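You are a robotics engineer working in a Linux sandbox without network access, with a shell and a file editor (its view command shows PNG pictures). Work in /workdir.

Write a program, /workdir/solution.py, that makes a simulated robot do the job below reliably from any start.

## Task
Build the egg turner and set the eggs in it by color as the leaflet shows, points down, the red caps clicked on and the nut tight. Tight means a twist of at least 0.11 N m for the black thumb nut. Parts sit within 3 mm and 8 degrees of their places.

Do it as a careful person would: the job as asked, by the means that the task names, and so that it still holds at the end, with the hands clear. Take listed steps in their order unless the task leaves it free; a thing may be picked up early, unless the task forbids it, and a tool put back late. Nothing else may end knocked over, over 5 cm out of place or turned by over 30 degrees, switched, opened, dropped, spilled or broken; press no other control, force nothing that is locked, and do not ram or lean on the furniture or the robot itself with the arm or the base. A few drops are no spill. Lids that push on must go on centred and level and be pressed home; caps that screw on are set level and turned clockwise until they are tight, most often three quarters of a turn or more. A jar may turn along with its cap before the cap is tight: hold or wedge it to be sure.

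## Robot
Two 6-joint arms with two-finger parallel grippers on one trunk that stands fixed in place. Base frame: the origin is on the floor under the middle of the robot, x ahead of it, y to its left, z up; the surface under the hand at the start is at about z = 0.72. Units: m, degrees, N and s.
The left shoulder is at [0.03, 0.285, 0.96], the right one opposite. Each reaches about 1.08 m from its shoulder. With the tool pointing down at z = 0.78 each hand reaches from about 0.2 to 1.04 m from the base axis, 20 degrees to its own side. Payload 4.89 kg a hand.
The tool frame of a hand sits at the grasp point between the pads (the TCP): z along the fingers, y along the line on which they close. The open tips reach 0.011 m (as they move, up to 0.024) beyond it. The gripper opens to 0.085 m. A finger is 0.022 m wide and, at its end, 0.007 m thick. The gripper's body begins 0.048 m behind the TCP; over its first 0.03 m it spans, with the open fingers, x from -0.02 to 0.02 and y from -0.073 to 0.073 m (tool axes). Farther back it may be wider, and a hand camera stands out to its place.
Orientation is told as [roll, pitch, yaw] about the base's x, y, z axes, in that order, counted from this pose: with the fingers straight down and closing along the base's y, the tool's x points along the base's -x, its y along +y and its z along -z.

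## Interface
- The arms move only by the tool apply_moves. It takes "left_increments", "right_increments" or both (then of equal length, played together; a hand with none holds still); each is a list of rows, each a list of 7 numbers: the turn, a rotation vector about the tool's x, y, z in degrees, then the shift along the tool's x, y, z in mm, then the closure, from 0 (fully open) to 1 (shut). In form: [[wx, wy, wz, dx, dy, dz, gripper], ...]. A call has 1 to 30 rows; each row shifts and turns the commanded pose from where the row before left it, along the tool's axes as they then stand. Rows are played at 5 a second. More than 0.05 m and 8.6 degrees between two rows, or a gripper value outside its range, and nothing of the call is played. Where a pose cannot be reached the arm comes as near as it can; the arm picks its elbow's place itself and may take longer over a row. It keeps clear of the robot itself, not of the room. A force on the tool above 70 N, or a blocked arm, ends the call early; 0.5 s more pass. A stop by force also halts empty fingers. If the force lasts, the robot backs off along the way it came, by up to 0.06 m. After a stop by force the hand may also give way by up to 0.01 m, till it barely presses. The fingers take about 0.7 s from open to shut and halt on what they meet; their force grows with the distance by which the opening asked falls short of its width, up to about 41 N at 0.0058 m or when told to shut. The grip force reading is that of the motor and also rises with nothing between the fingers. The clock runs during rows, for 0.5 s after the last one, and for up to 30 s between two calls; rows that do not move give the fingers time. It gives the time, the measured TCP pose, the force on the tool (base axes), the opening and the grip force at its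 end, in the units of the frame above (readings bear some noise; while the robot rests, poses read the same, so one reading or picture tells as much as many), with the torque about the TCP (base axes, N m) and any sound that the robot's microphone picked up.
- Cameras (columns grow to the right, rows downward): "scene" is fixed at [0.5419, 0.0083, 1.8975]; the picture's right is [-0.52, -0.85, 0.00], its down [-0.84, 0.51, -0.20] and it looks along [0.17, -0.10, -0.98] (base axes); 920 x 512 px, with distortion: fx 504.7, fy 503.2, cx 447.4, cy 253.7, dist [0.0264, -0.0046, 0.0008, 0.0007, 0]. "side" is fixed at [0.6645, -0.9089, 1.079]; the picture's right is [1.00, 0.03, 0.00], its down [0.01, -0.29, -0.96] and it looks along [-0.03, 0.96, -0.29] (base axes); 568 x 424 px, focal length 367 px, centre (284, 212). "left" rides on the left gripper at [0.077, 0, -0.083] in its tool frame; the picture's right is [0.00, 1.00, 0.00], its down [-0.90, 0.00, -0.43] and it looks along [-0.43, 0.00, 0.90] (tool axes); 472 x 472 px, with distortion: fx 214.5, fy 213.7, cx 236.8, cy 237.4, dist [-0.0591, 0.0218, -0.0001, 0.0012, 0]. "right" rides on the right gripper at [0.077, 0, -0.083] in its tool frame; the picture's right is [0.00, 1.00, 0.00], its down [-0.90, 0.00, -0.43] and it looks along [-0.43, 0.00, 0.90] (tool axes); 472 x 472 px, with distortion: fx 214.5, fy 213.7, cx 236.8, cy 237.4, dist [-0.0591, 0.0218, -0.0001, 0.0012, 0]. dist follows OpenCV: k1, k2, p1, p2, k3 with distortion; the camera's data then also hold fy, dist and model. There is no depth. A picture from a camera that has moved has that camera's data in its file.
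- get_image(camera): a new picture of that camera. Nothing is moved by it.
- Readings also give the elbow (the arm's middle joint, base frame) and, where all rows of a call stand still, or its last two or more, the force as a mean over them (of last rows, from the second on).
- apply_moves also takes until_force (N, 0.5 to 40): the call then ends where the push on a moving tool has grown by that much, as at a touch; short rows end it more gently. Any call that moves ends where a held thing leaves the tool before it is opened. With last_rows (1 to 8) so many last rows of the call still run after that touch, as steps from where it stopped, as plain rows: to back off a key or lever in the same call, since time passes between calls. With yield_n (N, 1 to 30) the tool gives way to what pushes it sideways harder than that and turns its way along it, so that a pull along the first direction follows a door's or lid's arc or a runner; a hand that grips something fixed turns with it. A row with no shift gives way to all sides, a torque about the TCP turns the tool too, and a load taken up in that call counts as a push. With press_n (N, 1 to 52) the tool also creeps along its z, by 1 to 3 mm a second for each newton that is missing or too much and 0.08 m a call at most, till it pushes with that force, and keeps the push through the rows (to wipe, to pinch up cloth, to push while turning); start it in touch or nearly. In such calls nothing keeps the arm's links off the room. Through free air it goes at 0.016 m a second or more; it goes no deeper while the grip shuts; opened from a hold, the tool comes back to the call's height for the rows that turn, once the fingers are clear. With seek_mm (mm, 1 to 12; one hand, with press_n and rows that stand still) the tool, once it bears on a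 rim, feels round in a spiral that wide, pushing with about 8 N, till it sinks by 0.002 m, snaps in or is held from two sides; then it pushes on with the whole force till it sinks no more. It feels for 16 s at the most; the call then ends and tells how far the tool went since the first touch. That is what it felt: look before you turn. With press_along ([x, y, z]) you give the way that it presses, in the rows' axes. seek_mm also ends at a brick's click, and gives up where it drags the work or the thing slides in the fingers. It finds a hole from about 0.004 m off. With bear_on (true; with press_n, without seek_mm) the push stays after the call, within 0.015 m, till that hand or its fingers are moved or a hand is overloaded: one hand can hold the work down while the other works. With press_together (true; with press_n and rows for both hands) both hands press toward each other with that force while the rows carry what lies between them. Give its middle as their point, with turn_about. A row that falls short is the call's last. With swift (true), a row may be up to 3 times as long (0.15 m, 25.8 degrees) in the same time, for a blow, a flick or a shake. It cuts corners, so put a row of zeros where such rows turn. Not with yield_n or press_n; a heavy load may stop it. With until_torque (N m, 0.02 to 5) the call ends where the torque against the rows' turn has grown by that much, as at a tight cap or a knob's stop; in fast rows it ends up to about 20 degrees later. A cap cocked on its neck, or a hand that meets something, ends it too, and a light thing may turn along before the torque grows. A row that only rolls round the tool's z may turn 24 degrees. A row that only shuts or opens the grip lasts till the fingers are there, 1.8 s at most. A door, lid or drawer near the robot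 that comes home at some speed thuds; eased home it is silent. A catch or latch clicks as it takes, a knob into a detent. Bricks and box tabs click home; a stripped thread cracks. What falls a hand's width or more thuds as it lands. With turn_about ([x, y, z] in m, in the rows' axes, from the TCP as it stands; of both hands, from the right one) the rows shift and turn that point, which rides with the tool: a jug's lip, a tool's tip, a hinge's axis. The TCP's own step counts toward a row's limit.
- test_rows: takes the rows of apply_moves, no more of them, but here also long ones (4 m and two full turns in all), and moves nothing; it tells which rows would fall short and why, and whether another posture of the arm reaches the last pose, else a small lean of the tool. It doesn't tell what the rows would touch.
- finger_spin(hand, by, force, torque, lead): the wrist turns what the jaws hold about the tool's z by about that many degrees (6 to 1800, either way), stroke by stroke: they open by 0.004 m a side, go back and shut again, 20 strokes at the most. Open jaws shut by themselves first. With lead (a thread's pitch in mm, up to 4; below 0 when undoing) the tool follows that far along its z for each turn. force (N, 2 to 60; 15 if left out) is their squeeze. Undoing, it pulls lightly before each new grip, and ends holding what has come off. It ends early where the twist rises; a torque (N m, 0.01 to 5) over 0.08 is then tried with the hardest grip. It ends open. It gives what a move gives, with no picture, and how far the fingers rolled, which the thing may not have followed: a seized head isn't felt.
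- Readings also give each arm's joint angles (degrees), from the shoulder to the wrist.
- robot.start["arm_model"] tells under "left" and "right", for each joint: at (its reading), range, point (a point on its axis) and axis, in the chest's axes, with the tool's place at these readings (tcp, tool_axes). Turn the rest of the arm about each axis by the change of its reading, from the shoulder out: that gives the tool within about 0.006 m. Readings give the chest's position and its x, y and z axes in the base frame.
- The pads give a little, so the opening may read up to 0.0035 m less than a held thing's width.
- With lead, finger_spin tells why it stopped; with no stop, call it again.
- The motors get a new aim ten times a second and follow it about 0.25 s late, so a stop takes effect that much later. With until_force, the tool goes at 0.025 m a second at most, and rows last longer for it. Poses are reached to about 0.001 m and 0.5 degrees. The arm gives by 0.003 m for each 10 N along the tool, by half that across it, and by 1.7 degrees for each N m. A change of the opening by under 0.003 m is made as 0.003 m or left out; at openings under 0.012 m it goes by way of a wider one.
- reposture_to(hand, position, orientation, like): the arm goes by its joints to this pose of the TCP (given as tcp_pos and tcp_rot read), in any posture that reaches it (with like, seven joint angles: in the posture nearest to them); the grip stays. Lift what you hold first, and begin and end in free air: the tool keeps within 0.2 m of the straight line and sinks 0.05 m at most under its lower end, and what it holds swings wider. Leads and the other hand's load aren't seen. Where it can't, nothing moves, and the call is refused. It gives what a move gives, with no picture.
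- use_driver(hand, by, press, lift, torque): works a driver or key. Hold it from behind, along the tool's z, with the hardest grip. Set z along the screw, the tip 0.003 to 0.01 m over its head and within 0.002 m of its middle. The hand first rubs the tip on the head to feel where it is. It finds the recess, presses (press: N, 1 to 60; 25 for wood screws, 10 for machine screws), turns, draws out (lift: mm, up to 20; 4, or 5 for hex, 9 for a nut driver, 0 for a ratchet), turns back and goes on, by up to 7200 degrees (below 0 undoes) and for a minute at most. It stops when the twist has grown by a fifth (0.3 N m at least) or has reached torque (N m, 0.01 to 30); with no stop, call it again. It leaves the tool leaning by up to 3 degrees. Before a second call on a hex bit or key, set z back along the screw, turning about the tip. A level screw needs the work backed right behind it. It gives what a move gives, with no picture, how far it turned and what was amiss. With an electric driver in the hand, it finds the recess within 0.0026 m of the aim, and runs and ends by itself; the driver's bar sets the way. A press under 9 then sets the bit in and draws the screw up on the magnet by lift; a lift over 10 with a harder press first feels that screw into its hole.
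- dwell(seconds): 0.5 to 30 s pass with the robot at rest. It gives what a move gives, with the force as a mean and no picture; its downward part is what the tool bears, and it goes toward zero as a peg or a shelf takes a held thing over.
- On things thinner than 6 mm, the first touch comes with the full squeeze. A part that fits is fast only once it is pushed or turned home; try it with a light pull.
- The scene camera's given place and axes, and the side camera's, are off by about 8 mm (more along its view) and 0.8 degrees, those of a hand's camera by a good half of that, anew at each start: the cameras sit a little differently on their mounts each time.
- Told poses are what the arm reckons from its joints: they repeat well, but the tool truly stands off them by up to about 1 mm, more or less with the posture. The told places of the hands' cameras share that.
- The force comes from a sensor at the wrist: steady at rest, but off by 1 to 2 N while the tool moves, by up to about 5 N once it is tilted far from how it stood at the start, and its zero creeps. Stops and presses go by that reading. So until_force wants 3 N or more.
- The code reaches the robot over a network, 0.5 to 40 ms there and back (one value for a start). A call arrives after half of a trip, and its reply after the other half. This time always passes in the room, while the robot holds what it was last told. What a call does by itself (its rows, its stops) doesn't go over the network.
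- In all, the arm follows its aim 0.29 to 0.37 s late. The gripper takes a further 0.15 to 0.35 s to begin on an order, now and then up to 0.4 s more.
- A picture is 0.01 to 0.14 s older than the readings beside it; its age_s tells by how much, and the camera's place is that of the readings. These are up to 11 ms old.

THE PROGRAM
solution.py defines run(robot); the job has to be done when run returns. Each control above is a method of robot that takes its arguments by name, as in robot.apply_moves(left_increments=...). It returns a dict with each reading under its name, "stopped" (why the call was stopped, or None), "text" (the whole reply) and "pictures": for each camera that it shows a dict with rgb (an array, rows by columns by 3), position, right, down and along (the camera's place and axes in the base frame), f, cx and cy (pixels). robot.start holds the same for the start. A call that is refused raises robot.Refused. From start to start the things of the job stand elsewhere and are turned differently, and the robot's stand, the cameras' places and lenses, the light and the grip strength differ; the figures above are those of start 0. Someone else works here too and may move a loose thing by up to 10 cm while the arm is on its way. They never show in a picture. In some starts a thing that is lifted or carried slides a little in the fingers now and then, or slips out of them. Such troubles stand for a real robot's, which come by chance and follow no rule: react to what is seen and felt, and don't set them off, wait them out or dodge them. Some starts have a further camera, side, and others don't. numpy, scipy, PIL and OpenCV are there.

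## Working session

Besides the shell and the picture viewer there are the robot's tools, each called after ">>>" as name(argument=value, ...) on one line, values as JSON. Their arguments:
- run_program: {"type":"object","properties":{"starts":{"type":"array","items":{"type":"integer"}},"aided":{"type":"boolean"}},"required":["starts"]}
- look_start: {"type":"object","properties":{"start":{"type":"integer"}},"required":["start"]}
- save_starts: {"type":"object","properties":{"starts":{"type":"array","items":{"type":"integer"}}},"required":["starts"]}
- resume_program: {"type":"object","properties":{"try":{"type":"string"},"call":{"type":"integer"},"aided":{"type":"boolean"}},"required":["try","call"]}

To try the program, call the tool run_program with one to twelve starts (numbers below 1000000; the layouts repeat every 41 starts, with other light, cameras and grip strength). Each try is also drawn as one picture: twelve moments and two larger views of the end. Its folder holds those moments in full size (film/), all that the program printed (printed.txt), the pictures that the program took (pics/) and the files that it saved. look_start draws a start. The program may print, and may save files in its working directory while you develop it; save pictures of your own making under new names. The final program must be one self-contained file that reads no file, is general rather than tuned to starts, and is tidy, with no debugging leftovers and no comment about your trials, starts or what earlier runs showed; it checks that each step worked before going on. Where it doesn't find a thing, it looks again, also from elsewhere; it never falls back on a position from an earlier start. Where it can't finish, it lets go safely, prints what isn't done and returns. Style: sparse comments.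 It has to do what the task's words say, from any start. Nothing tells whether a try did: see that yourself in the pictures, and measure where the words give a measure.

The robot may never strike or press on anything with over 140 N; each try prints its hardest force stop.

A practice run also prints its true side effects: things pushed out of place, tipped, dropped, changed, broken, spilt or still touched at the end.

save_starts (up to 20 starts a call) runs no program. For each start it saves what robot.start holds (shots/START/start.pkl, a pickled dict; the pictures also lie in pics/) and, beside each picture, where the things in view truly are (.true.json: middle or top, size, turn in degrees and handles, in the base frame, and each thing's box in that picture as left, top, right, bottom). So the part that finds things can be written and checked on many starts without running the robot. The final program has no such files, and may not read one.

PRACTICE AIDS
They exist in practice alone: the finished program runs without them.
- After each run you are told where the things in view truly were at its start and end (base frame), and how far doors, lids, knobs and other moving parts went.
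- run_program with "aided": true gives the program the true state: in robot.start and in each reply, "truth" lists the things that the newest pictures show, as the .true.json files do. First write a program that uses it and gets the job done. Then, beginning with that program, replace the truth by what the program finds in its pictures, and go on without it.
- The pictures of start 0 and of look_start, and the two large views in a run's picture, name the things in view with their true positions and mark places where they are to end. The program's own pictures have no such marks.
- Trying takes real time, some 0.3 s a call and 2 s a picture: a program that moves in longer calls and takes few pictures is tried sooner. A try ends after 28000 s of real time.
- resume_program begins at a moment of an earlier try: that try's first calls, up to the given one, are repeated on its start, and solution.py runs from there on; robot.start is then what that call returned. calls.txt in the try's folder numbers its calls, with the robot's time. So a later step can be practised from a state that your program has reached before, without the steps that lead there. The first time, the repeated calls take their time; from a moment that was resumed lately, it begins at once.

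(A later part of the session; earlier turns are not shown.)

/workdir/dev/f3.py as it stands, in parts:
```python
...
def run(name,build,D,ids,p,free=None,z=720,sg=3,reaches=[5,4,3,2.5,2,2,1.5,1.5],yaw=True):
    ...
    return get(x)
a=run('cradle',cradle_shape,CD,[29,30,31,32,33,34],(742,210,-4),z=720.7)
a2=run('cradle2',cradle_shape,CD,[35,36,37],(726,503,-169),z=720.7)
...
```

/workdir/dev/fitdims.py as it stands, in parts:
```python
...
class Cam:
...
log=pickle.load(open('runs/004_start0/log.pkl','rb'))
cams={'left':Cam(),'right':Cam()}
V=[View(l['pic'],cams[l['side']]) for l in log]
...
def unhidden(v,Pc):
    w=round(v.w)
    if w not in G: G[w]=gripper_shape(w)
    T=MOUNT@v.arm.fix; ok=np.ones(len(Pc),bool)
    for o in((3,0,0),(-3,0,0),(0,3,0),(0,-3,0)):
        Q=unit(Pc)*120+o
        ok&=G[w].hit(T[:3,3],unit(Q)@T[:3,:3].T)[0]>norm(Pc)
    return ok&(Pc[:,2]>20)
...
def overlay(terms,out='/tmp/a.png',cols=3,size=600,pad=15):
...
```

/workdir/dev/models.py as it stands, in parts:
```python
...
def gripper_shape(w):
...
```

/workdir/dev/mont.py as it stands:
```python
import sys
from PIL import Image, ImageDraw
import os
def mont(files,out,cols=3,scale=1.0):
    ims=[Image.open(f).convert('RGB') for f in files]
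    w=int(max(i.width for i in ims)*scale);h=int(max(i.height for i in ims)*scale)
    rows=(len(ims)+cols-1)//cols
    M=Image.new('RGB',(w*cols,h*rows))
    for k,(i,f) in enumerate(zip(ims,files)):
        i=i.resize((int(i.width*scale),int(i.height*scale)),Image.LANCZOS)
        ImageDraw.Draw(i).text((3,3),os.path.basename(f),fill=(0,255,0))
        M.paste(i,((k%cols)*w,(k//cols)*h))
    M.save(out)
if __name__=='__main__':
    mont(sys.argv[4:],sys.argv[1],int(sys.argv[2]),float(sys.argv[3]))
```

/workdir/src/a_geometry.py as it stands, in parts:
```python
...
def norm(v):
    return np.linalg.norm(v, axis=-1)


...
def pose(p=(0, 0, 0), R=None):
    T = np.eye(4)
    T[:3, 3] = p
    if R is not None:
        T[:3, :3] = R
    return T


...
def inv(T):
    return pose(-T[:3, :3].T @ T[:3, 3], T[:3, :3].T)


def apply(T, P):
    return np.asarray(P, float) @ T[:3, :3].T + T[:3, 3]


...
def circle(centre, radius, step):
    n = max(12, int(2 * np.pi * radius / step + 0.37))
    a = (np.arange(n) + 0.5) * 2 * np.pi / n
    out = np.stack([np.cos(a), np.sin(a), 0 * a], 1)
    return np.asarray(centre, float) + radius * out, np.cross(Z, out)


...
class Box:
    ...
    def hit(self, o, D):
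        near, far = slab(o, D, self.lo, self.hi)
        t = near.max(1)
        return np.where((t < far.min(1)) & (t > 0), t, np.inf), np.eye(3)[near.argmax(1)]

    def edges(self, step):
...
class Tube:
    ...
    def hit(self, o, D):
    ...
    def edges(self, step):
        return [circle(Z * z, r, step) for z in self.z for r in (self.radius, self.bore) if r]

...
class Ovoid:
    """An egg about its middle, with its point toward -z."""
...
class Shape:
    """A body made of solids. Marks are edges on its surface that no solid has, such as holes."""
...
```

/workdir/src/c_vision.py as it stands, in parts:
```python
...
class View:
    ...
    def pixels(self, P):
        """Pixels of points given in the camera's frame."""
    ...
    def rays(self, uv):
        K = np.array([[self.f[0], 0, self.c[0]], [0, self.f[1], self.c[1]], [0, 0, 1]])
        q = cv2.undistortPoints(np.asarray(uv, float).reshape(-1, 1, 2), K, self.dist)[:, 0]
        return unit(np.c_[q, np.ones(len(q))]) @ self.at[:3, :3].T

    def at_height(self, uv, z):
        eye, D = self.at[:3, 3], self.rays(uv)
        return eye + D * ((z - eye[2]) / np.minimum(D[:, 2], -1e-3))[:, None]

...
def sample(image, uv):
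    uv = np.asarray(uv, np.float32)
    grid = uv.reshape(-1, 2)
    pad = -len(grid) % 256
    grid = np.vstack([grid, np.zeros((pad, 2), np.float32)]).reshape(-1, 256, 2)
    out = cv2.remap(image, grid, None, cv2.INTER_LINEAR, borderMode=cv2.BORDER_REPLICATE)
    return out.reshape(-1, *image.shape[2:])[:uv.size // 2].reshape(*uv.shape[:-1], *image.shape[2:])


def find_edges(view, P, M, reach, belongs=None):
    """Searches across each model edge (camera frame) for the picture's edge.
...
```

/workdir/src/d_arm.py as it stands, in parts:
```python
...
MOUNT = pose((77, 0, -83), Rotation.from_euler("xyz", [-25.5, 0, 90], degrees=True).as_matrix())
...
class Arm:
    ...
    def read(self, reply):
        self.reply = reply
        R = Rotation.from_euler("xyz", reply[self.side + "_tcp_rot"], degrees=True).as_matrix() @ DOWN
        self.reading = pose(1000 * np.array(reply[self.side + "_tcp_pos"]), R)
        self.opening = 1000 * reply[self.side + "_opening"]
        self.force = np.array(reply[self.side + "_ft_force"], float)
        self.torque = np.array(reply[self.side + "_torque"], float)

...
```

View /tmp/a.png

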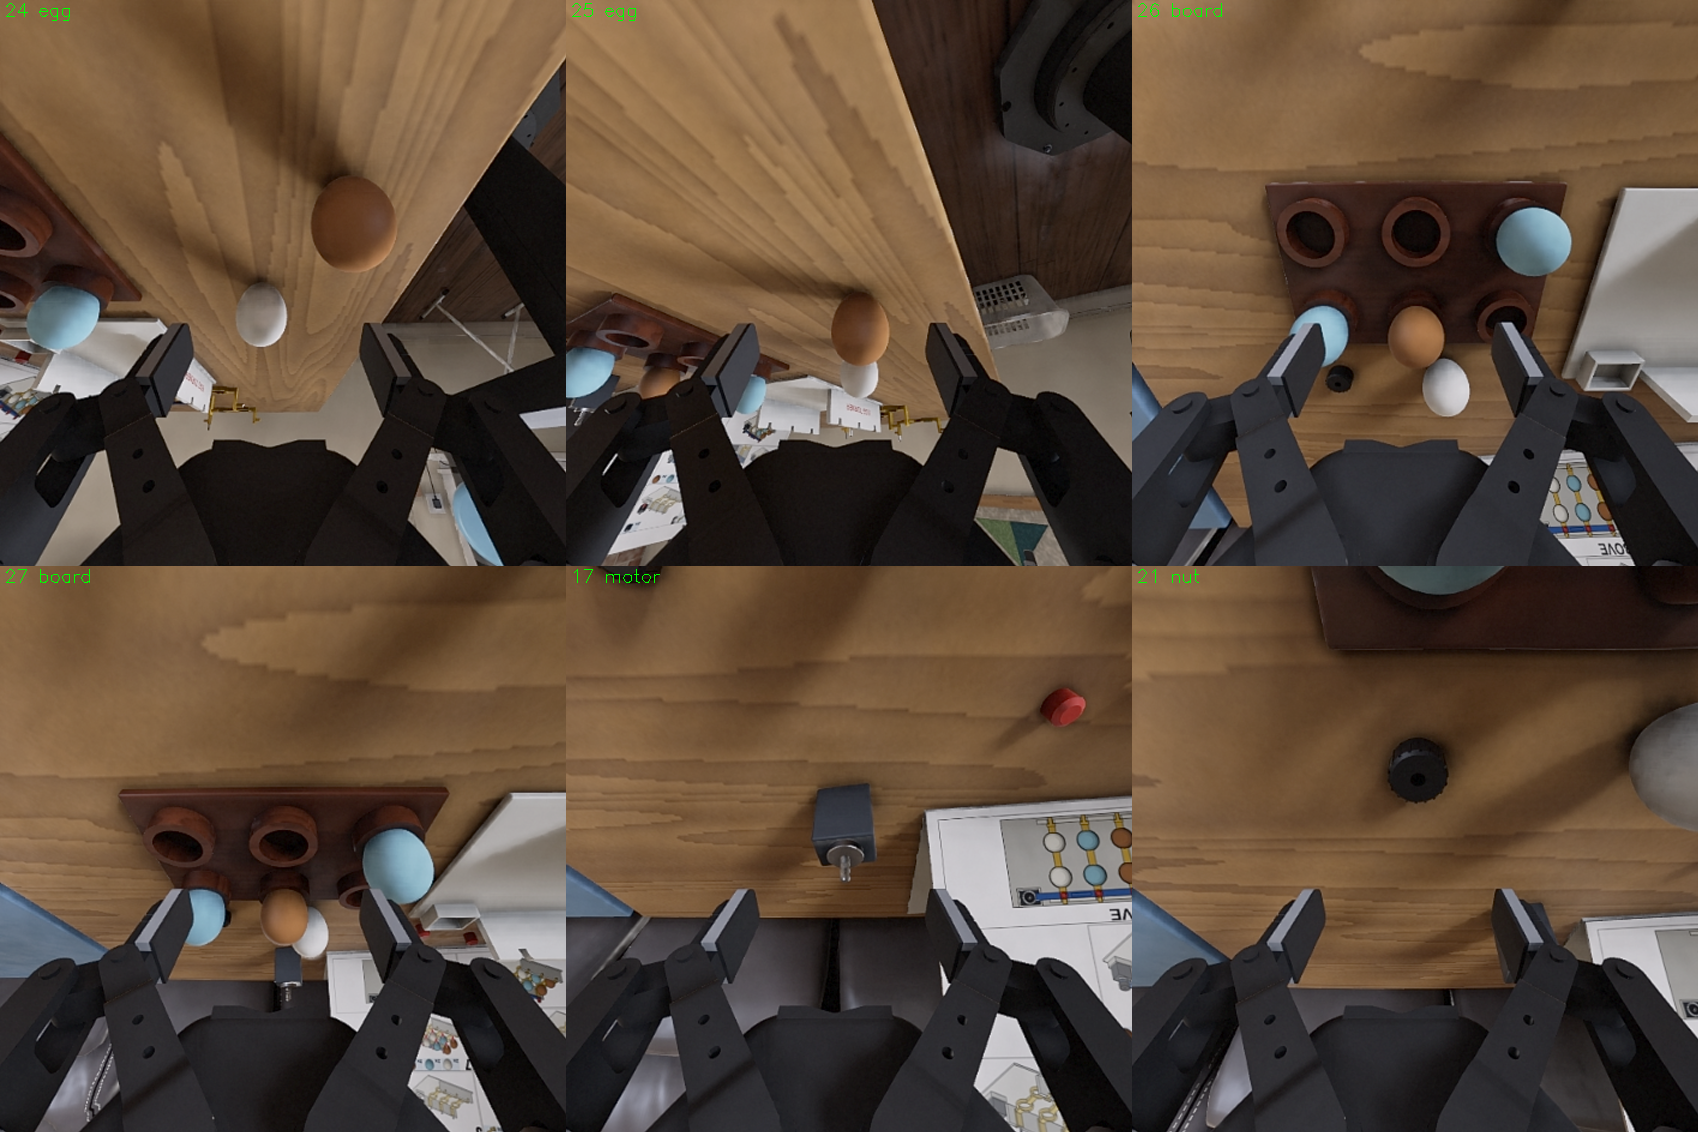

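```bash
cd /workdir; cat > dev/f4.py <<'EOF'
exec(open('dev/f3.py').read().split("a=run('cradle'")[0])
def board(d):
    return Shape([Box((-d['x'],d['x']),(-d['y'],d['y']),(0,d['t']))]+[Tube(d['ro'],(d['t'],d['h']),pose((i*d['p'],j*d['p'],0)),d['ri']) for i in(-1,0,1) for j in(-.5,.5)],step=2.5)
b=run('board',board,dict(x=110,y=72,t=8,ro=23,ri=16,h=24,p=75),[26,27,15,22,24,25],(766,-296,-90),reaches=[4,3,2.5,2,2,1.5,1.5])
# egg profile residuals
e=run('egg',lambda d:Shape([Ovoid(d['r'],d['h'],d['t']/100)]),dict(r=21.5,h=28.5,t=10),[24,25,26,27,28],(521,-303,0),z=748.5,yaw=False,sg=5)
e2=run('egg',lambda d:Shape([Ovoid(d['r'],d['h'],d['t']/100)]),dict(r=21.5,h=28.5,t=10),[24,26,27,28,22,21],(869,-269,0),z=748.5,yaw=False,sg=5)
e3=run('egg',lambda d:Shape([Ovoid(d['r'],d['h'],d['t']/100)]),dict(r=21.5,h=28.5,t=10),[24,26,27,28,0,1,2,3],(576,-202,0),z=748.5,yaw=False,sg=5)
D=[]
for v,sh,T in e+e2+e3:
    idx,P,M,o=sh.edges(inv(T)[:3,3]); Pc=apply(T,P); ok=unhidden(v,Pc); uv,n,st=find_edges(v,Pc,M@T[:3,:3].T,2)
    r=((uv-v.pixels(Pc))*n).sum(1)*norm(Pc)/214; k=ok&(st>5)&(norm(Pc)<250); D+=list(zip(P[k,2],r[k]))
D=np.array(D)
for z in range(-28,28,4):
    k=(D[:,0]>z)&(D[:,0]<=z+4)
    if k.any(): print(z+2,k.sum(),round(np.median(D[k,1]),2))
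overlay([b[0],b[1],b[4],e[0],e[1],e3[0]],cols=3,size=500,pad=8)
EOF
python3 dev/f4.py; grep -h -o '"name": "[^"]*"' shots/*/pics/*.true.json | sort | uniq -c
```

```text
board
X=765.88 Y=-296.91 yaw=-90.04
X=765.85 Y=-296.01 yaw=-90.08 x=108.76 y=71.51 t=7.37 ro=24.06 ri=17.45 h=23.14 p=75.05
egg
X=520.74 Y=-302.41
X=520.84 Y=-302.07 r=21.12 h=28.00 t=7.40(+-1.4)
egg
    160 "name": "black thumb nut"
    160 "name": "blue link bar"
    320 "name": "blue setting egg"
    320 "name": "brown setting egg"
     80 "name": "egg turner frame"
    480 "name": "red pin cap"
     80 "name": "six-cup egg board"
    160 "name": "turner motor"
    320 "name": "white setting egg"
    480 "name": "yellow egg cradle"Traceback (most recent call last):
  File "/workdir/dev/f4.py", line 7, in <module>
    e2=run('egg',lambda d:Shape([Ovoid(d['r'],d['h'],d['t']/100)]),dict(r=21.5,h=28.5,t=10),[24,26,27,28,22,21],(869,-269,0),z=748.5,yaw=False,sg=5)
  File "<string>", line 11, in run
  File "<string>", line 30, in joint
  File "<string>", line 68, in find_edges
  File "<string>", line 68, in <genexpr>
  File "<string>", line 54, in sample
cv2.error: OpenCV(4.12.0) /io/opencv/modules/imgproc/src/imgwarp.cpp:1703: error: (-215:Assertion failed) !_map1.empty() in function 'remap'
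```

View /tmp/a.png

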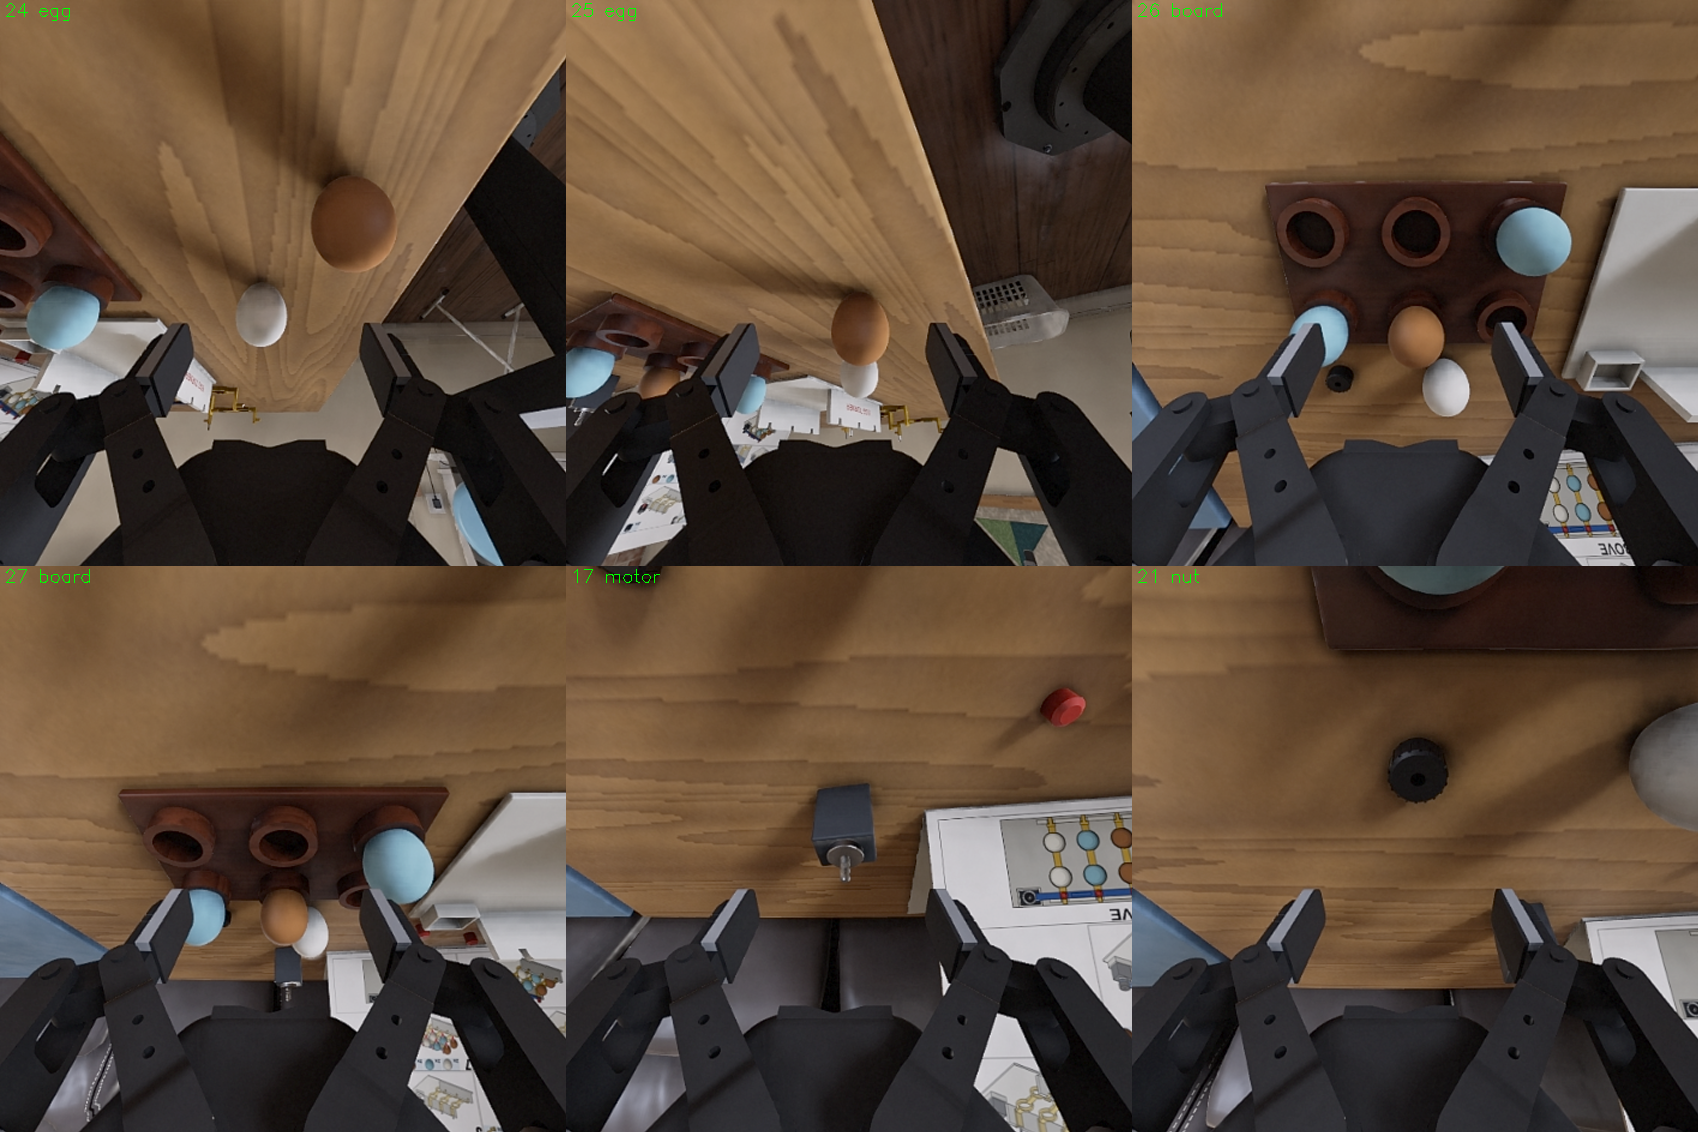

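```bash
cd /workdir; sed -i 's/pad = -len(grid) % 256/pad = 256 - len(grid) % 256/' src/c_vision.py; sed -i 's/^b=run.*$//; s/overlay(\[b.*$//' dev/f4.py; python3 dev/f4.py; python3 dev/mont.py /tmp/a.png 4 0.5 shots/{1,2,3,5,7,12,20,28}/pics/000_scene.png
```

```text
egg
X=520.74 Y=-302.41
X=520.84 Y=-302.07 r=21.12 h=28.00 t=7.40(+-1.4)
egg
X=867.86 Y=-269.53
X=868.30 Y=-269.24 r=21.28 h=28.62(+-0.3) t=6.14(+-1.4)
egg
X=575.98 Y=-201.82
X=575.90 Y=-201.74 r=21.27 h=28.50(+-0.3) t=5.95(+-1.2)
-26 11 0.33
-22 23 0.42
-18 26 0.29
-14 16 0.07
-10 16 -0.04
-6 16 -0.08
-2 16 -0.03
2 14 0.03
6 15 0.02
10 17 0.03
14 17 0.07
18 23 0.05
22 31 -0.03
26 35 -0.29
```

View /tmp/a.png

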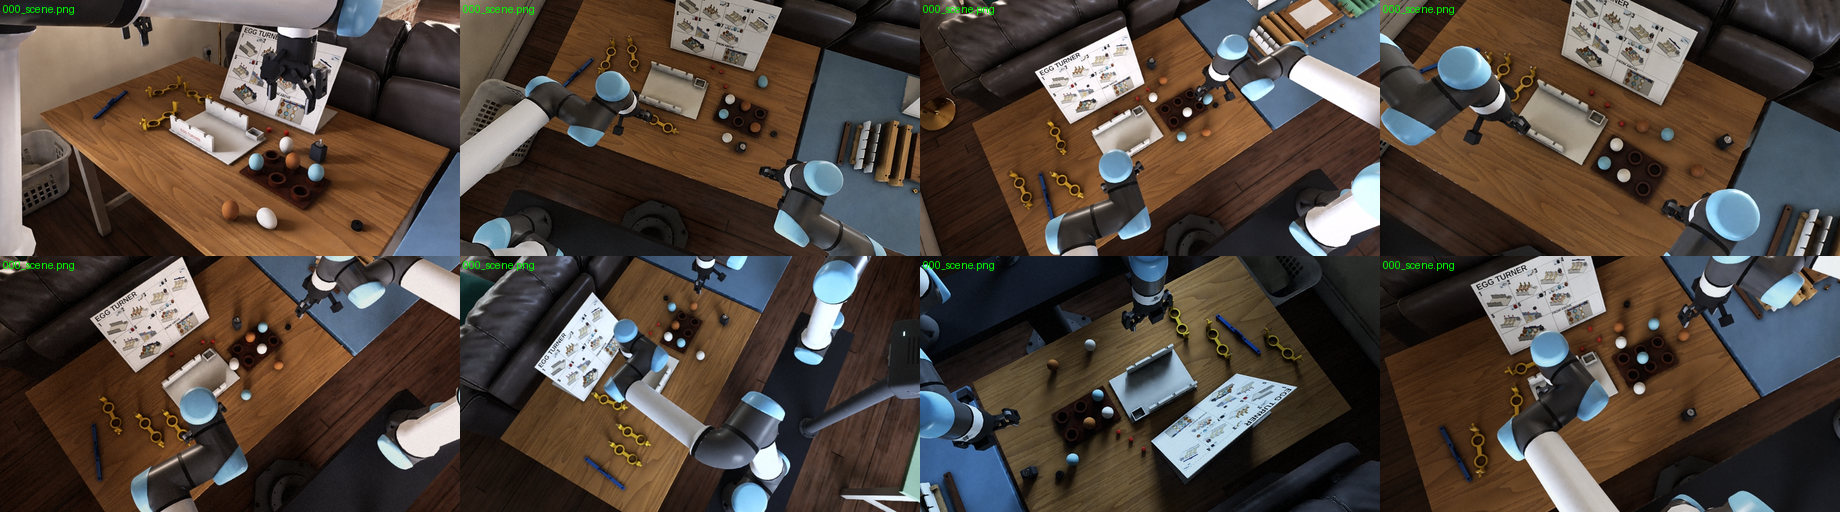

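```bash
cd /workdir; cat > dev/f5.py <<'EOF'
exec(open('dev/f3.py').read().split("a=run('cradle'")[0])
s=pickle.load(open('shots/0/start.pkl','rb'))
sv=View(s['pictures']['scene'],Cam()); sv.w=85
b=sv.at_height([[280,242],[422,152]],720); print(b,norm(b[0]-b[1]))
for z in (940,960,980): t=sv.at_height([[196,153],[373,38]],z); print(t,norm(t[0]-t[1]),norm(t-b))
V.append(View(s['pictures']['right'],cams['right']));V.append(View(s['pictures']['left'],cams['left']));V.append(View(s['pictures']['side'],Cam()))
EOF
python3 dev/f5.py; python3 - <<'EOF'
import cv2,numpy as np,pickle
ims=[cv2.resize(cv2.imread(f'/workdir/shots/{n}/pics/000_side.png'),None,fx=.8,fy=.8) for n in range(40) if cv2.imread(f'/workdir/shots/{n}/pics/000_side.png') is not None][:8]
ims=[cv2.resize(i,(454,340)) for i in ims]
cv2.imwrite('/tmp/a.png',np.vstack([np.hstack(ims[:4]),np.hstack(ims[4:8])]))
EOF
```

```text
[[ 973.21  210.27  720.  ]
 [ 992.08 -196.06  720.  ]] 406.76301945072987
[[1142.17  228.97  940.  ]
 [1180.36 -201.49  940.  ]] 432.15301647030986 [278.03 289.62]
[[1129.63  224.36  960.  ]
 [1167.02 -197.11  960.  ]] 423.12632160931116 [286.83 297.  ]
[[1117.1   219.75  980.  ]
 [1153.69 -192.73  980.  ]] 414.0996267483125 [297.31 306.15]
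```

View /tmp/a.png

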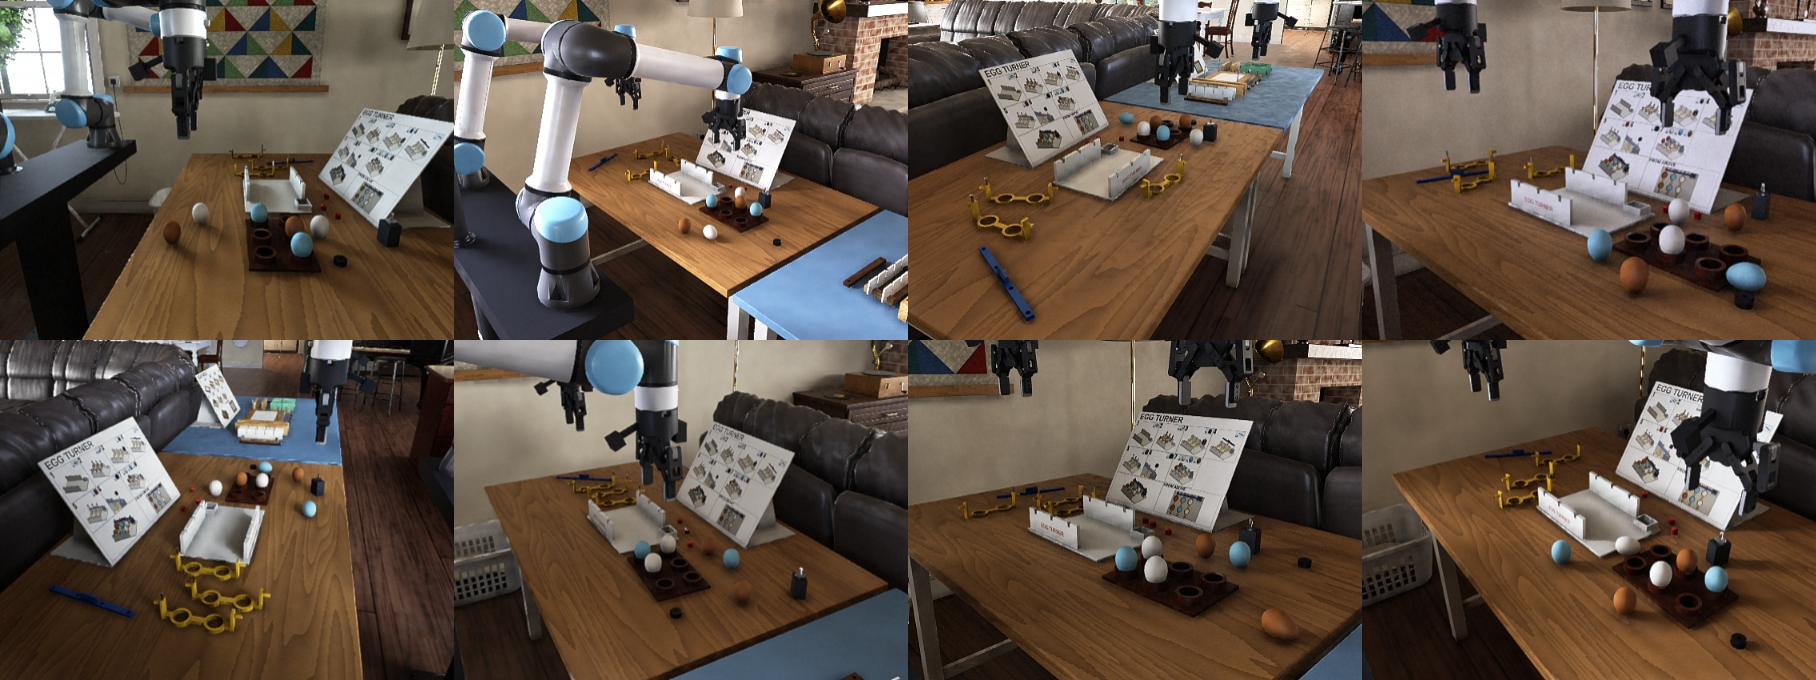

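```bash
cd /workdir; cat > dev/col.py <<'EOF'
import pickle,json,glob,sys
exec(open('dev/fitdims.py').read().split("log=pickle")[0])
G=gripper_shape(85)
uv=np.stack(np.meshgrid(np.arange(472),np.arange(472)),-1).reshape(-1,2).astype(float)
rows=[]
def L(im): return np.log(im.astype(np.float32)+4)
gm={}
for n in range(40):
    s=pickle.load(open(f'shots/{n}/start.pkl','rb'))
    for side in('left','right'):
        v=View(s['pictures'][side],Cam()); tr=json.load(open(f'shots/{n}/pics/000_{side}.true.json'))
        tr=tr if isinstance(tr,list) else tr['things']
        if side not in gm:
            D=v.rays(uv)@v.tool[:3,:3]; gm[side]=cv2.dilate(np.isfinite(G.hit(MOUNT[:3,3],D)[0]).reshape(472,472).astype(np.uint8),np.ones((31,31)))>0
        P=v.at_height(uv,720).reshape(472,472,3); l=L(cv2.GaussianBlur(v.image,(0,0),0.7))
        C=np.array([t['centre'] for t in tr])*1000
        tab=(P[...,0]>480)&(P[...,0]<900)&(P[...,1]>-200)&(P[...,1]<650)&~gm[side]
        if tab.sum()<3000: continue
        f=np.stack([l[...,0]-l[...,1],l[...,2]-l[...,1],l[...,1]],-1)
        warm=f[...,0]-f[...,1]; k=tab&(warm>np.percentile(warm[tab],40))&(warm<np.percentile(warm[tab],90))
        w=np.median(f[k],0); rows.append((n,side,'woodabs',w)); g=f-w
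        for t in tr:
            if 'box' not in t: continue
            x0,y0,x1,y1=t['box']; name=t['name']
            if x0<3 or y0<3 or x1>468 or y1>468 or gm[side][y0:y1,x0:x1].mean()>0.02: continue
            b=g[y0-2:y1+2,x0-2:x1+2].reshape(-1,3)
            if 'setting' in name:
                dx,dy=(x1-x0)//4,(y1-y0)//4; c=np.median(g[y0+dy:y1-dy,x0+dx:x1-dx].reshape(-1,3),0); name=name.split()[0]
            else:
                name=name.split()[-1]
                key={'cradle':-b[:,1]-b[:,0],'bar':b[:,1],'cap':b[:,0],'nut':-b[:,2],'motor':b[:,1]-b[:,2],'frame':b[:,1]+b[:,2],'board':b[:,0]-b[:,2]}[name]
                q={'cradle':90,'bar':93,'cap':85,'nut':80,'motor':75,'frame':60,'board':55}[name]
                c=np.median(b[key>np.percentile(key,q)],0)
            rows.append((n,side,name,c))
pickle.dump(rows,open('/tmp/col.pkl','wb'))
names=sorted({r[2] for r in rows})
for nm in names:
    A=np.array([r[3] for r in rows if r[2]==nm]); print(nm.ljust(8),len(A),*[np.percentile(A[:,k],[0,5,50,95,100]) for k in range(3)])
im=np.full((800,1600,3),255,np.uint8)
cols=dict(cradle=(0,190,220),bar=(200,0,0),cap=(0,0,255),nut=(0,0,0),motor=(120,80,80),frame=(180,180,180),board=(40,40,120),brown=(0,100,200),blue=(255,200,100),white=(0,200,0))
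for r in rows:
    if r[2] in cols:
        a,b,l=r[3]; cv2.circle(im,(int(400+a*280),int(550-b*280)),3,cols[r[2]],-1); cv2.circle(im,(int(1100+(b-a)*180),int(300-l*200)),3,cols[r[2]],-1)
cv2.drawMarker(im,(400,550),(0,0,0));cv2.drawMarker(im,(1100,300),(0,0,0)); cv2.imwrite('/tmp/a.png',im)
EOF
python3 dev/col.py
```

```text
bar      9 [-1.06 -1.05 -0.93 -0.88 -0.87] [1.08 1.12 1.22 1.35 1.42] [-1.49 -1.46 -1.21 -0.73 -0.69]
blue     112 [-0.76 -0.72 -0.68 -0.57 -0.43] [0.46 0.51 0.61 0.67 0.7 ] [-0.06  0.29  0.82  1.15  1.26]
board    13 [0.13 0.14 0.24 0.35 0.38] [0.2  0.2  0.26 0.32 0.36] [-2.04 -1.96 -1.69 -1.29 -1.28]
brown    76 [0.04 0.08 0.12 0.17 0.25] [-0.11 -0.09 -0.04 -0.    0.05] [-1.29 -0.45  0.07  0.3   0.56]
cap      62 [0.4  0.47 0.9  1.12 1.18] [0.05 0.12 0.27 0.38 0.4 ] [-2.15 -1.82 -1.32 -0.76 -0.61]
cradle   45 [-0.12 -0.11 -0.04  0.02  0.03] [-1.02 -0.98 -0.84 -0.71 -0.42] [-0.37 -0.3  -0.08  0.35  0.39]
frame    3 [-0.38 -0.38 -0.36 -0.35 -0.35] [0.44 0.44 0.5  0.54 0.55] [0.8  0.81 0.91 0.93 0.93]
motor    32 [-0.42 -0.41 -0.34 -0.24 -0.22] [0.44 0.49 0.57 0.67 0.69] [-1.57 -1.28 -1.01 -0.8  -0.6 ]
nut      39 [-0.34 -0.32 -0.2  -0.09  0.01] [0.27 0.32 0.44 0.59 0.67] [-2.03 -1.92 -1.58 -1.24 -0.98]
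white    88 [-0.44 -0.42 -0.36 -0.29 -0.25] [0.35 0.4  0.5  0.58 0.6 ] [0.21 0.52 0.91 1.25 1.37]
woodabs  80 [0.23 0.33 0.39 0.46 0.59] [-0.7  -0.61 -0.53 -0.45 -0.43] [3.99 4.13 4.4  4.64 4.81]
```

View /tmp/a.png

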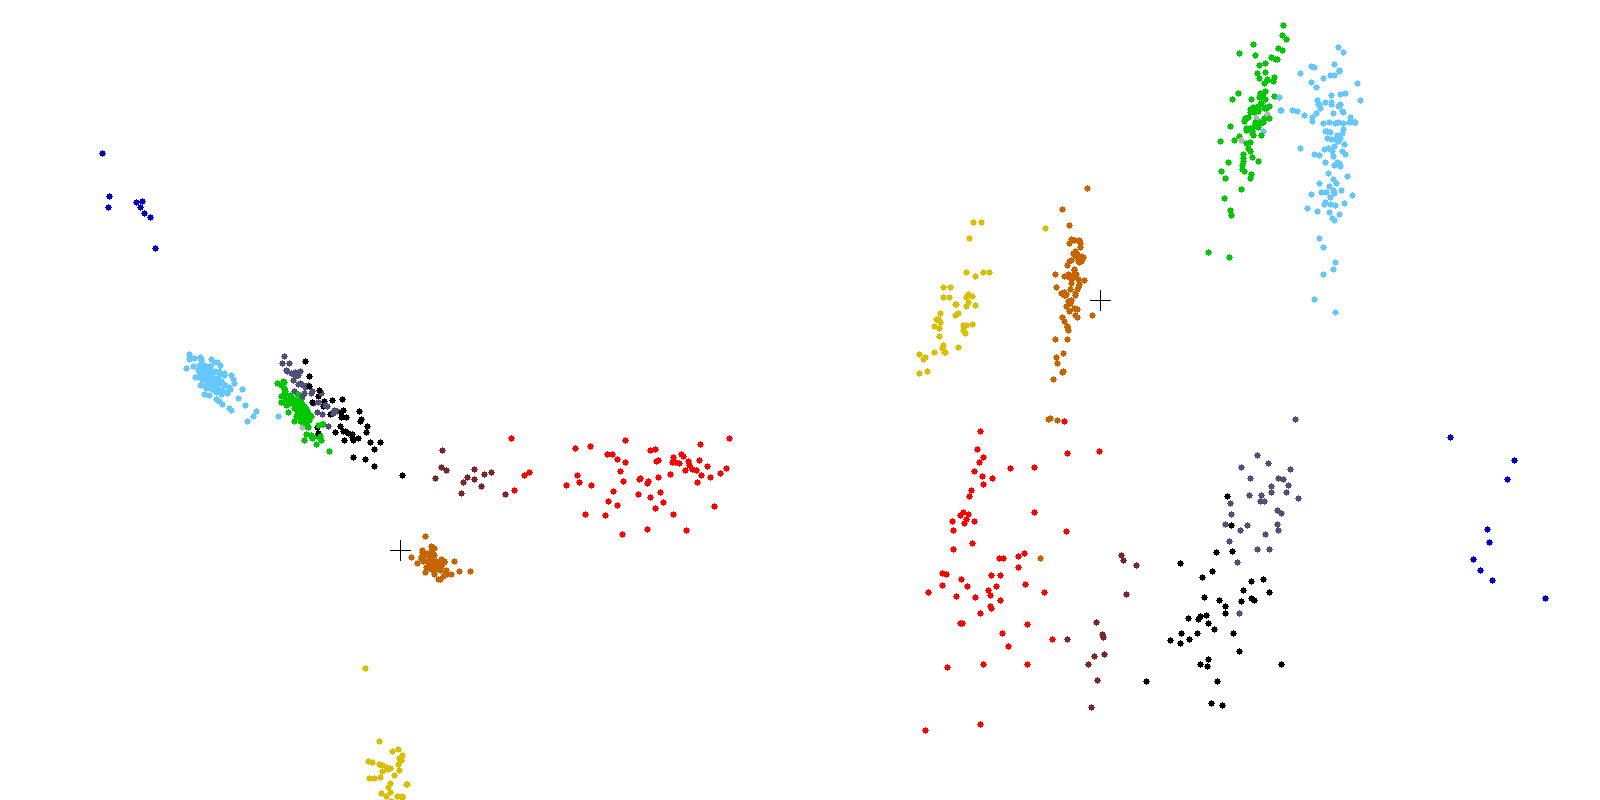

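```bash
cd /workdir; cat > dev/col2.py <<'EOF'
import pickle,numpy as np,cv2
ims=[];raw=[]
for n in (9,14,17,24,25,39):
    log=pickle.load(open(f'runs/005_start{n}/log.pkl','rb')); im=log[5 if n not in(9,25) else 3]['pic']['rgb']
    l=np.log(cv2.GaussianBlur(im.astype(np.float32),(0,0),1.2)+4); a,b=l[...,0]-l[...,1],l[...,2]-l[...,1]
    k=(a>0.2)&(a<0.62)&(b<-0.38)&(b>-0.8); a0,b0=np.median(a[k]),np.median(b[k]); print(n,a0,b0)
    f=np.dstack([(a-a0)*600+100,(a-a0)*600+100,(a-a0)*600+100]); f[...,0]+=(b-b0)*300
    ims.append(np.clip(f,0,255).astype(np.uint8)[:380]); raw.append(im[:380,:,::-1])
cv2.imwrite('/tmp/a.png',np.vstack([np.hstack([raw[i],ims[i],raw[i+1],ims[i+1]]) for i in(0,2,4)]))
EOF
python3 dev/col2.py
```

```text
9 0.5921254 -0.69370127
14 0.44107533 -0.5482348
17 0.46129465 -0.55437064
24 0.33138514 -0.4826063
25 0.3625517 -0.544953
39 0.37439346 -0.46545553
```

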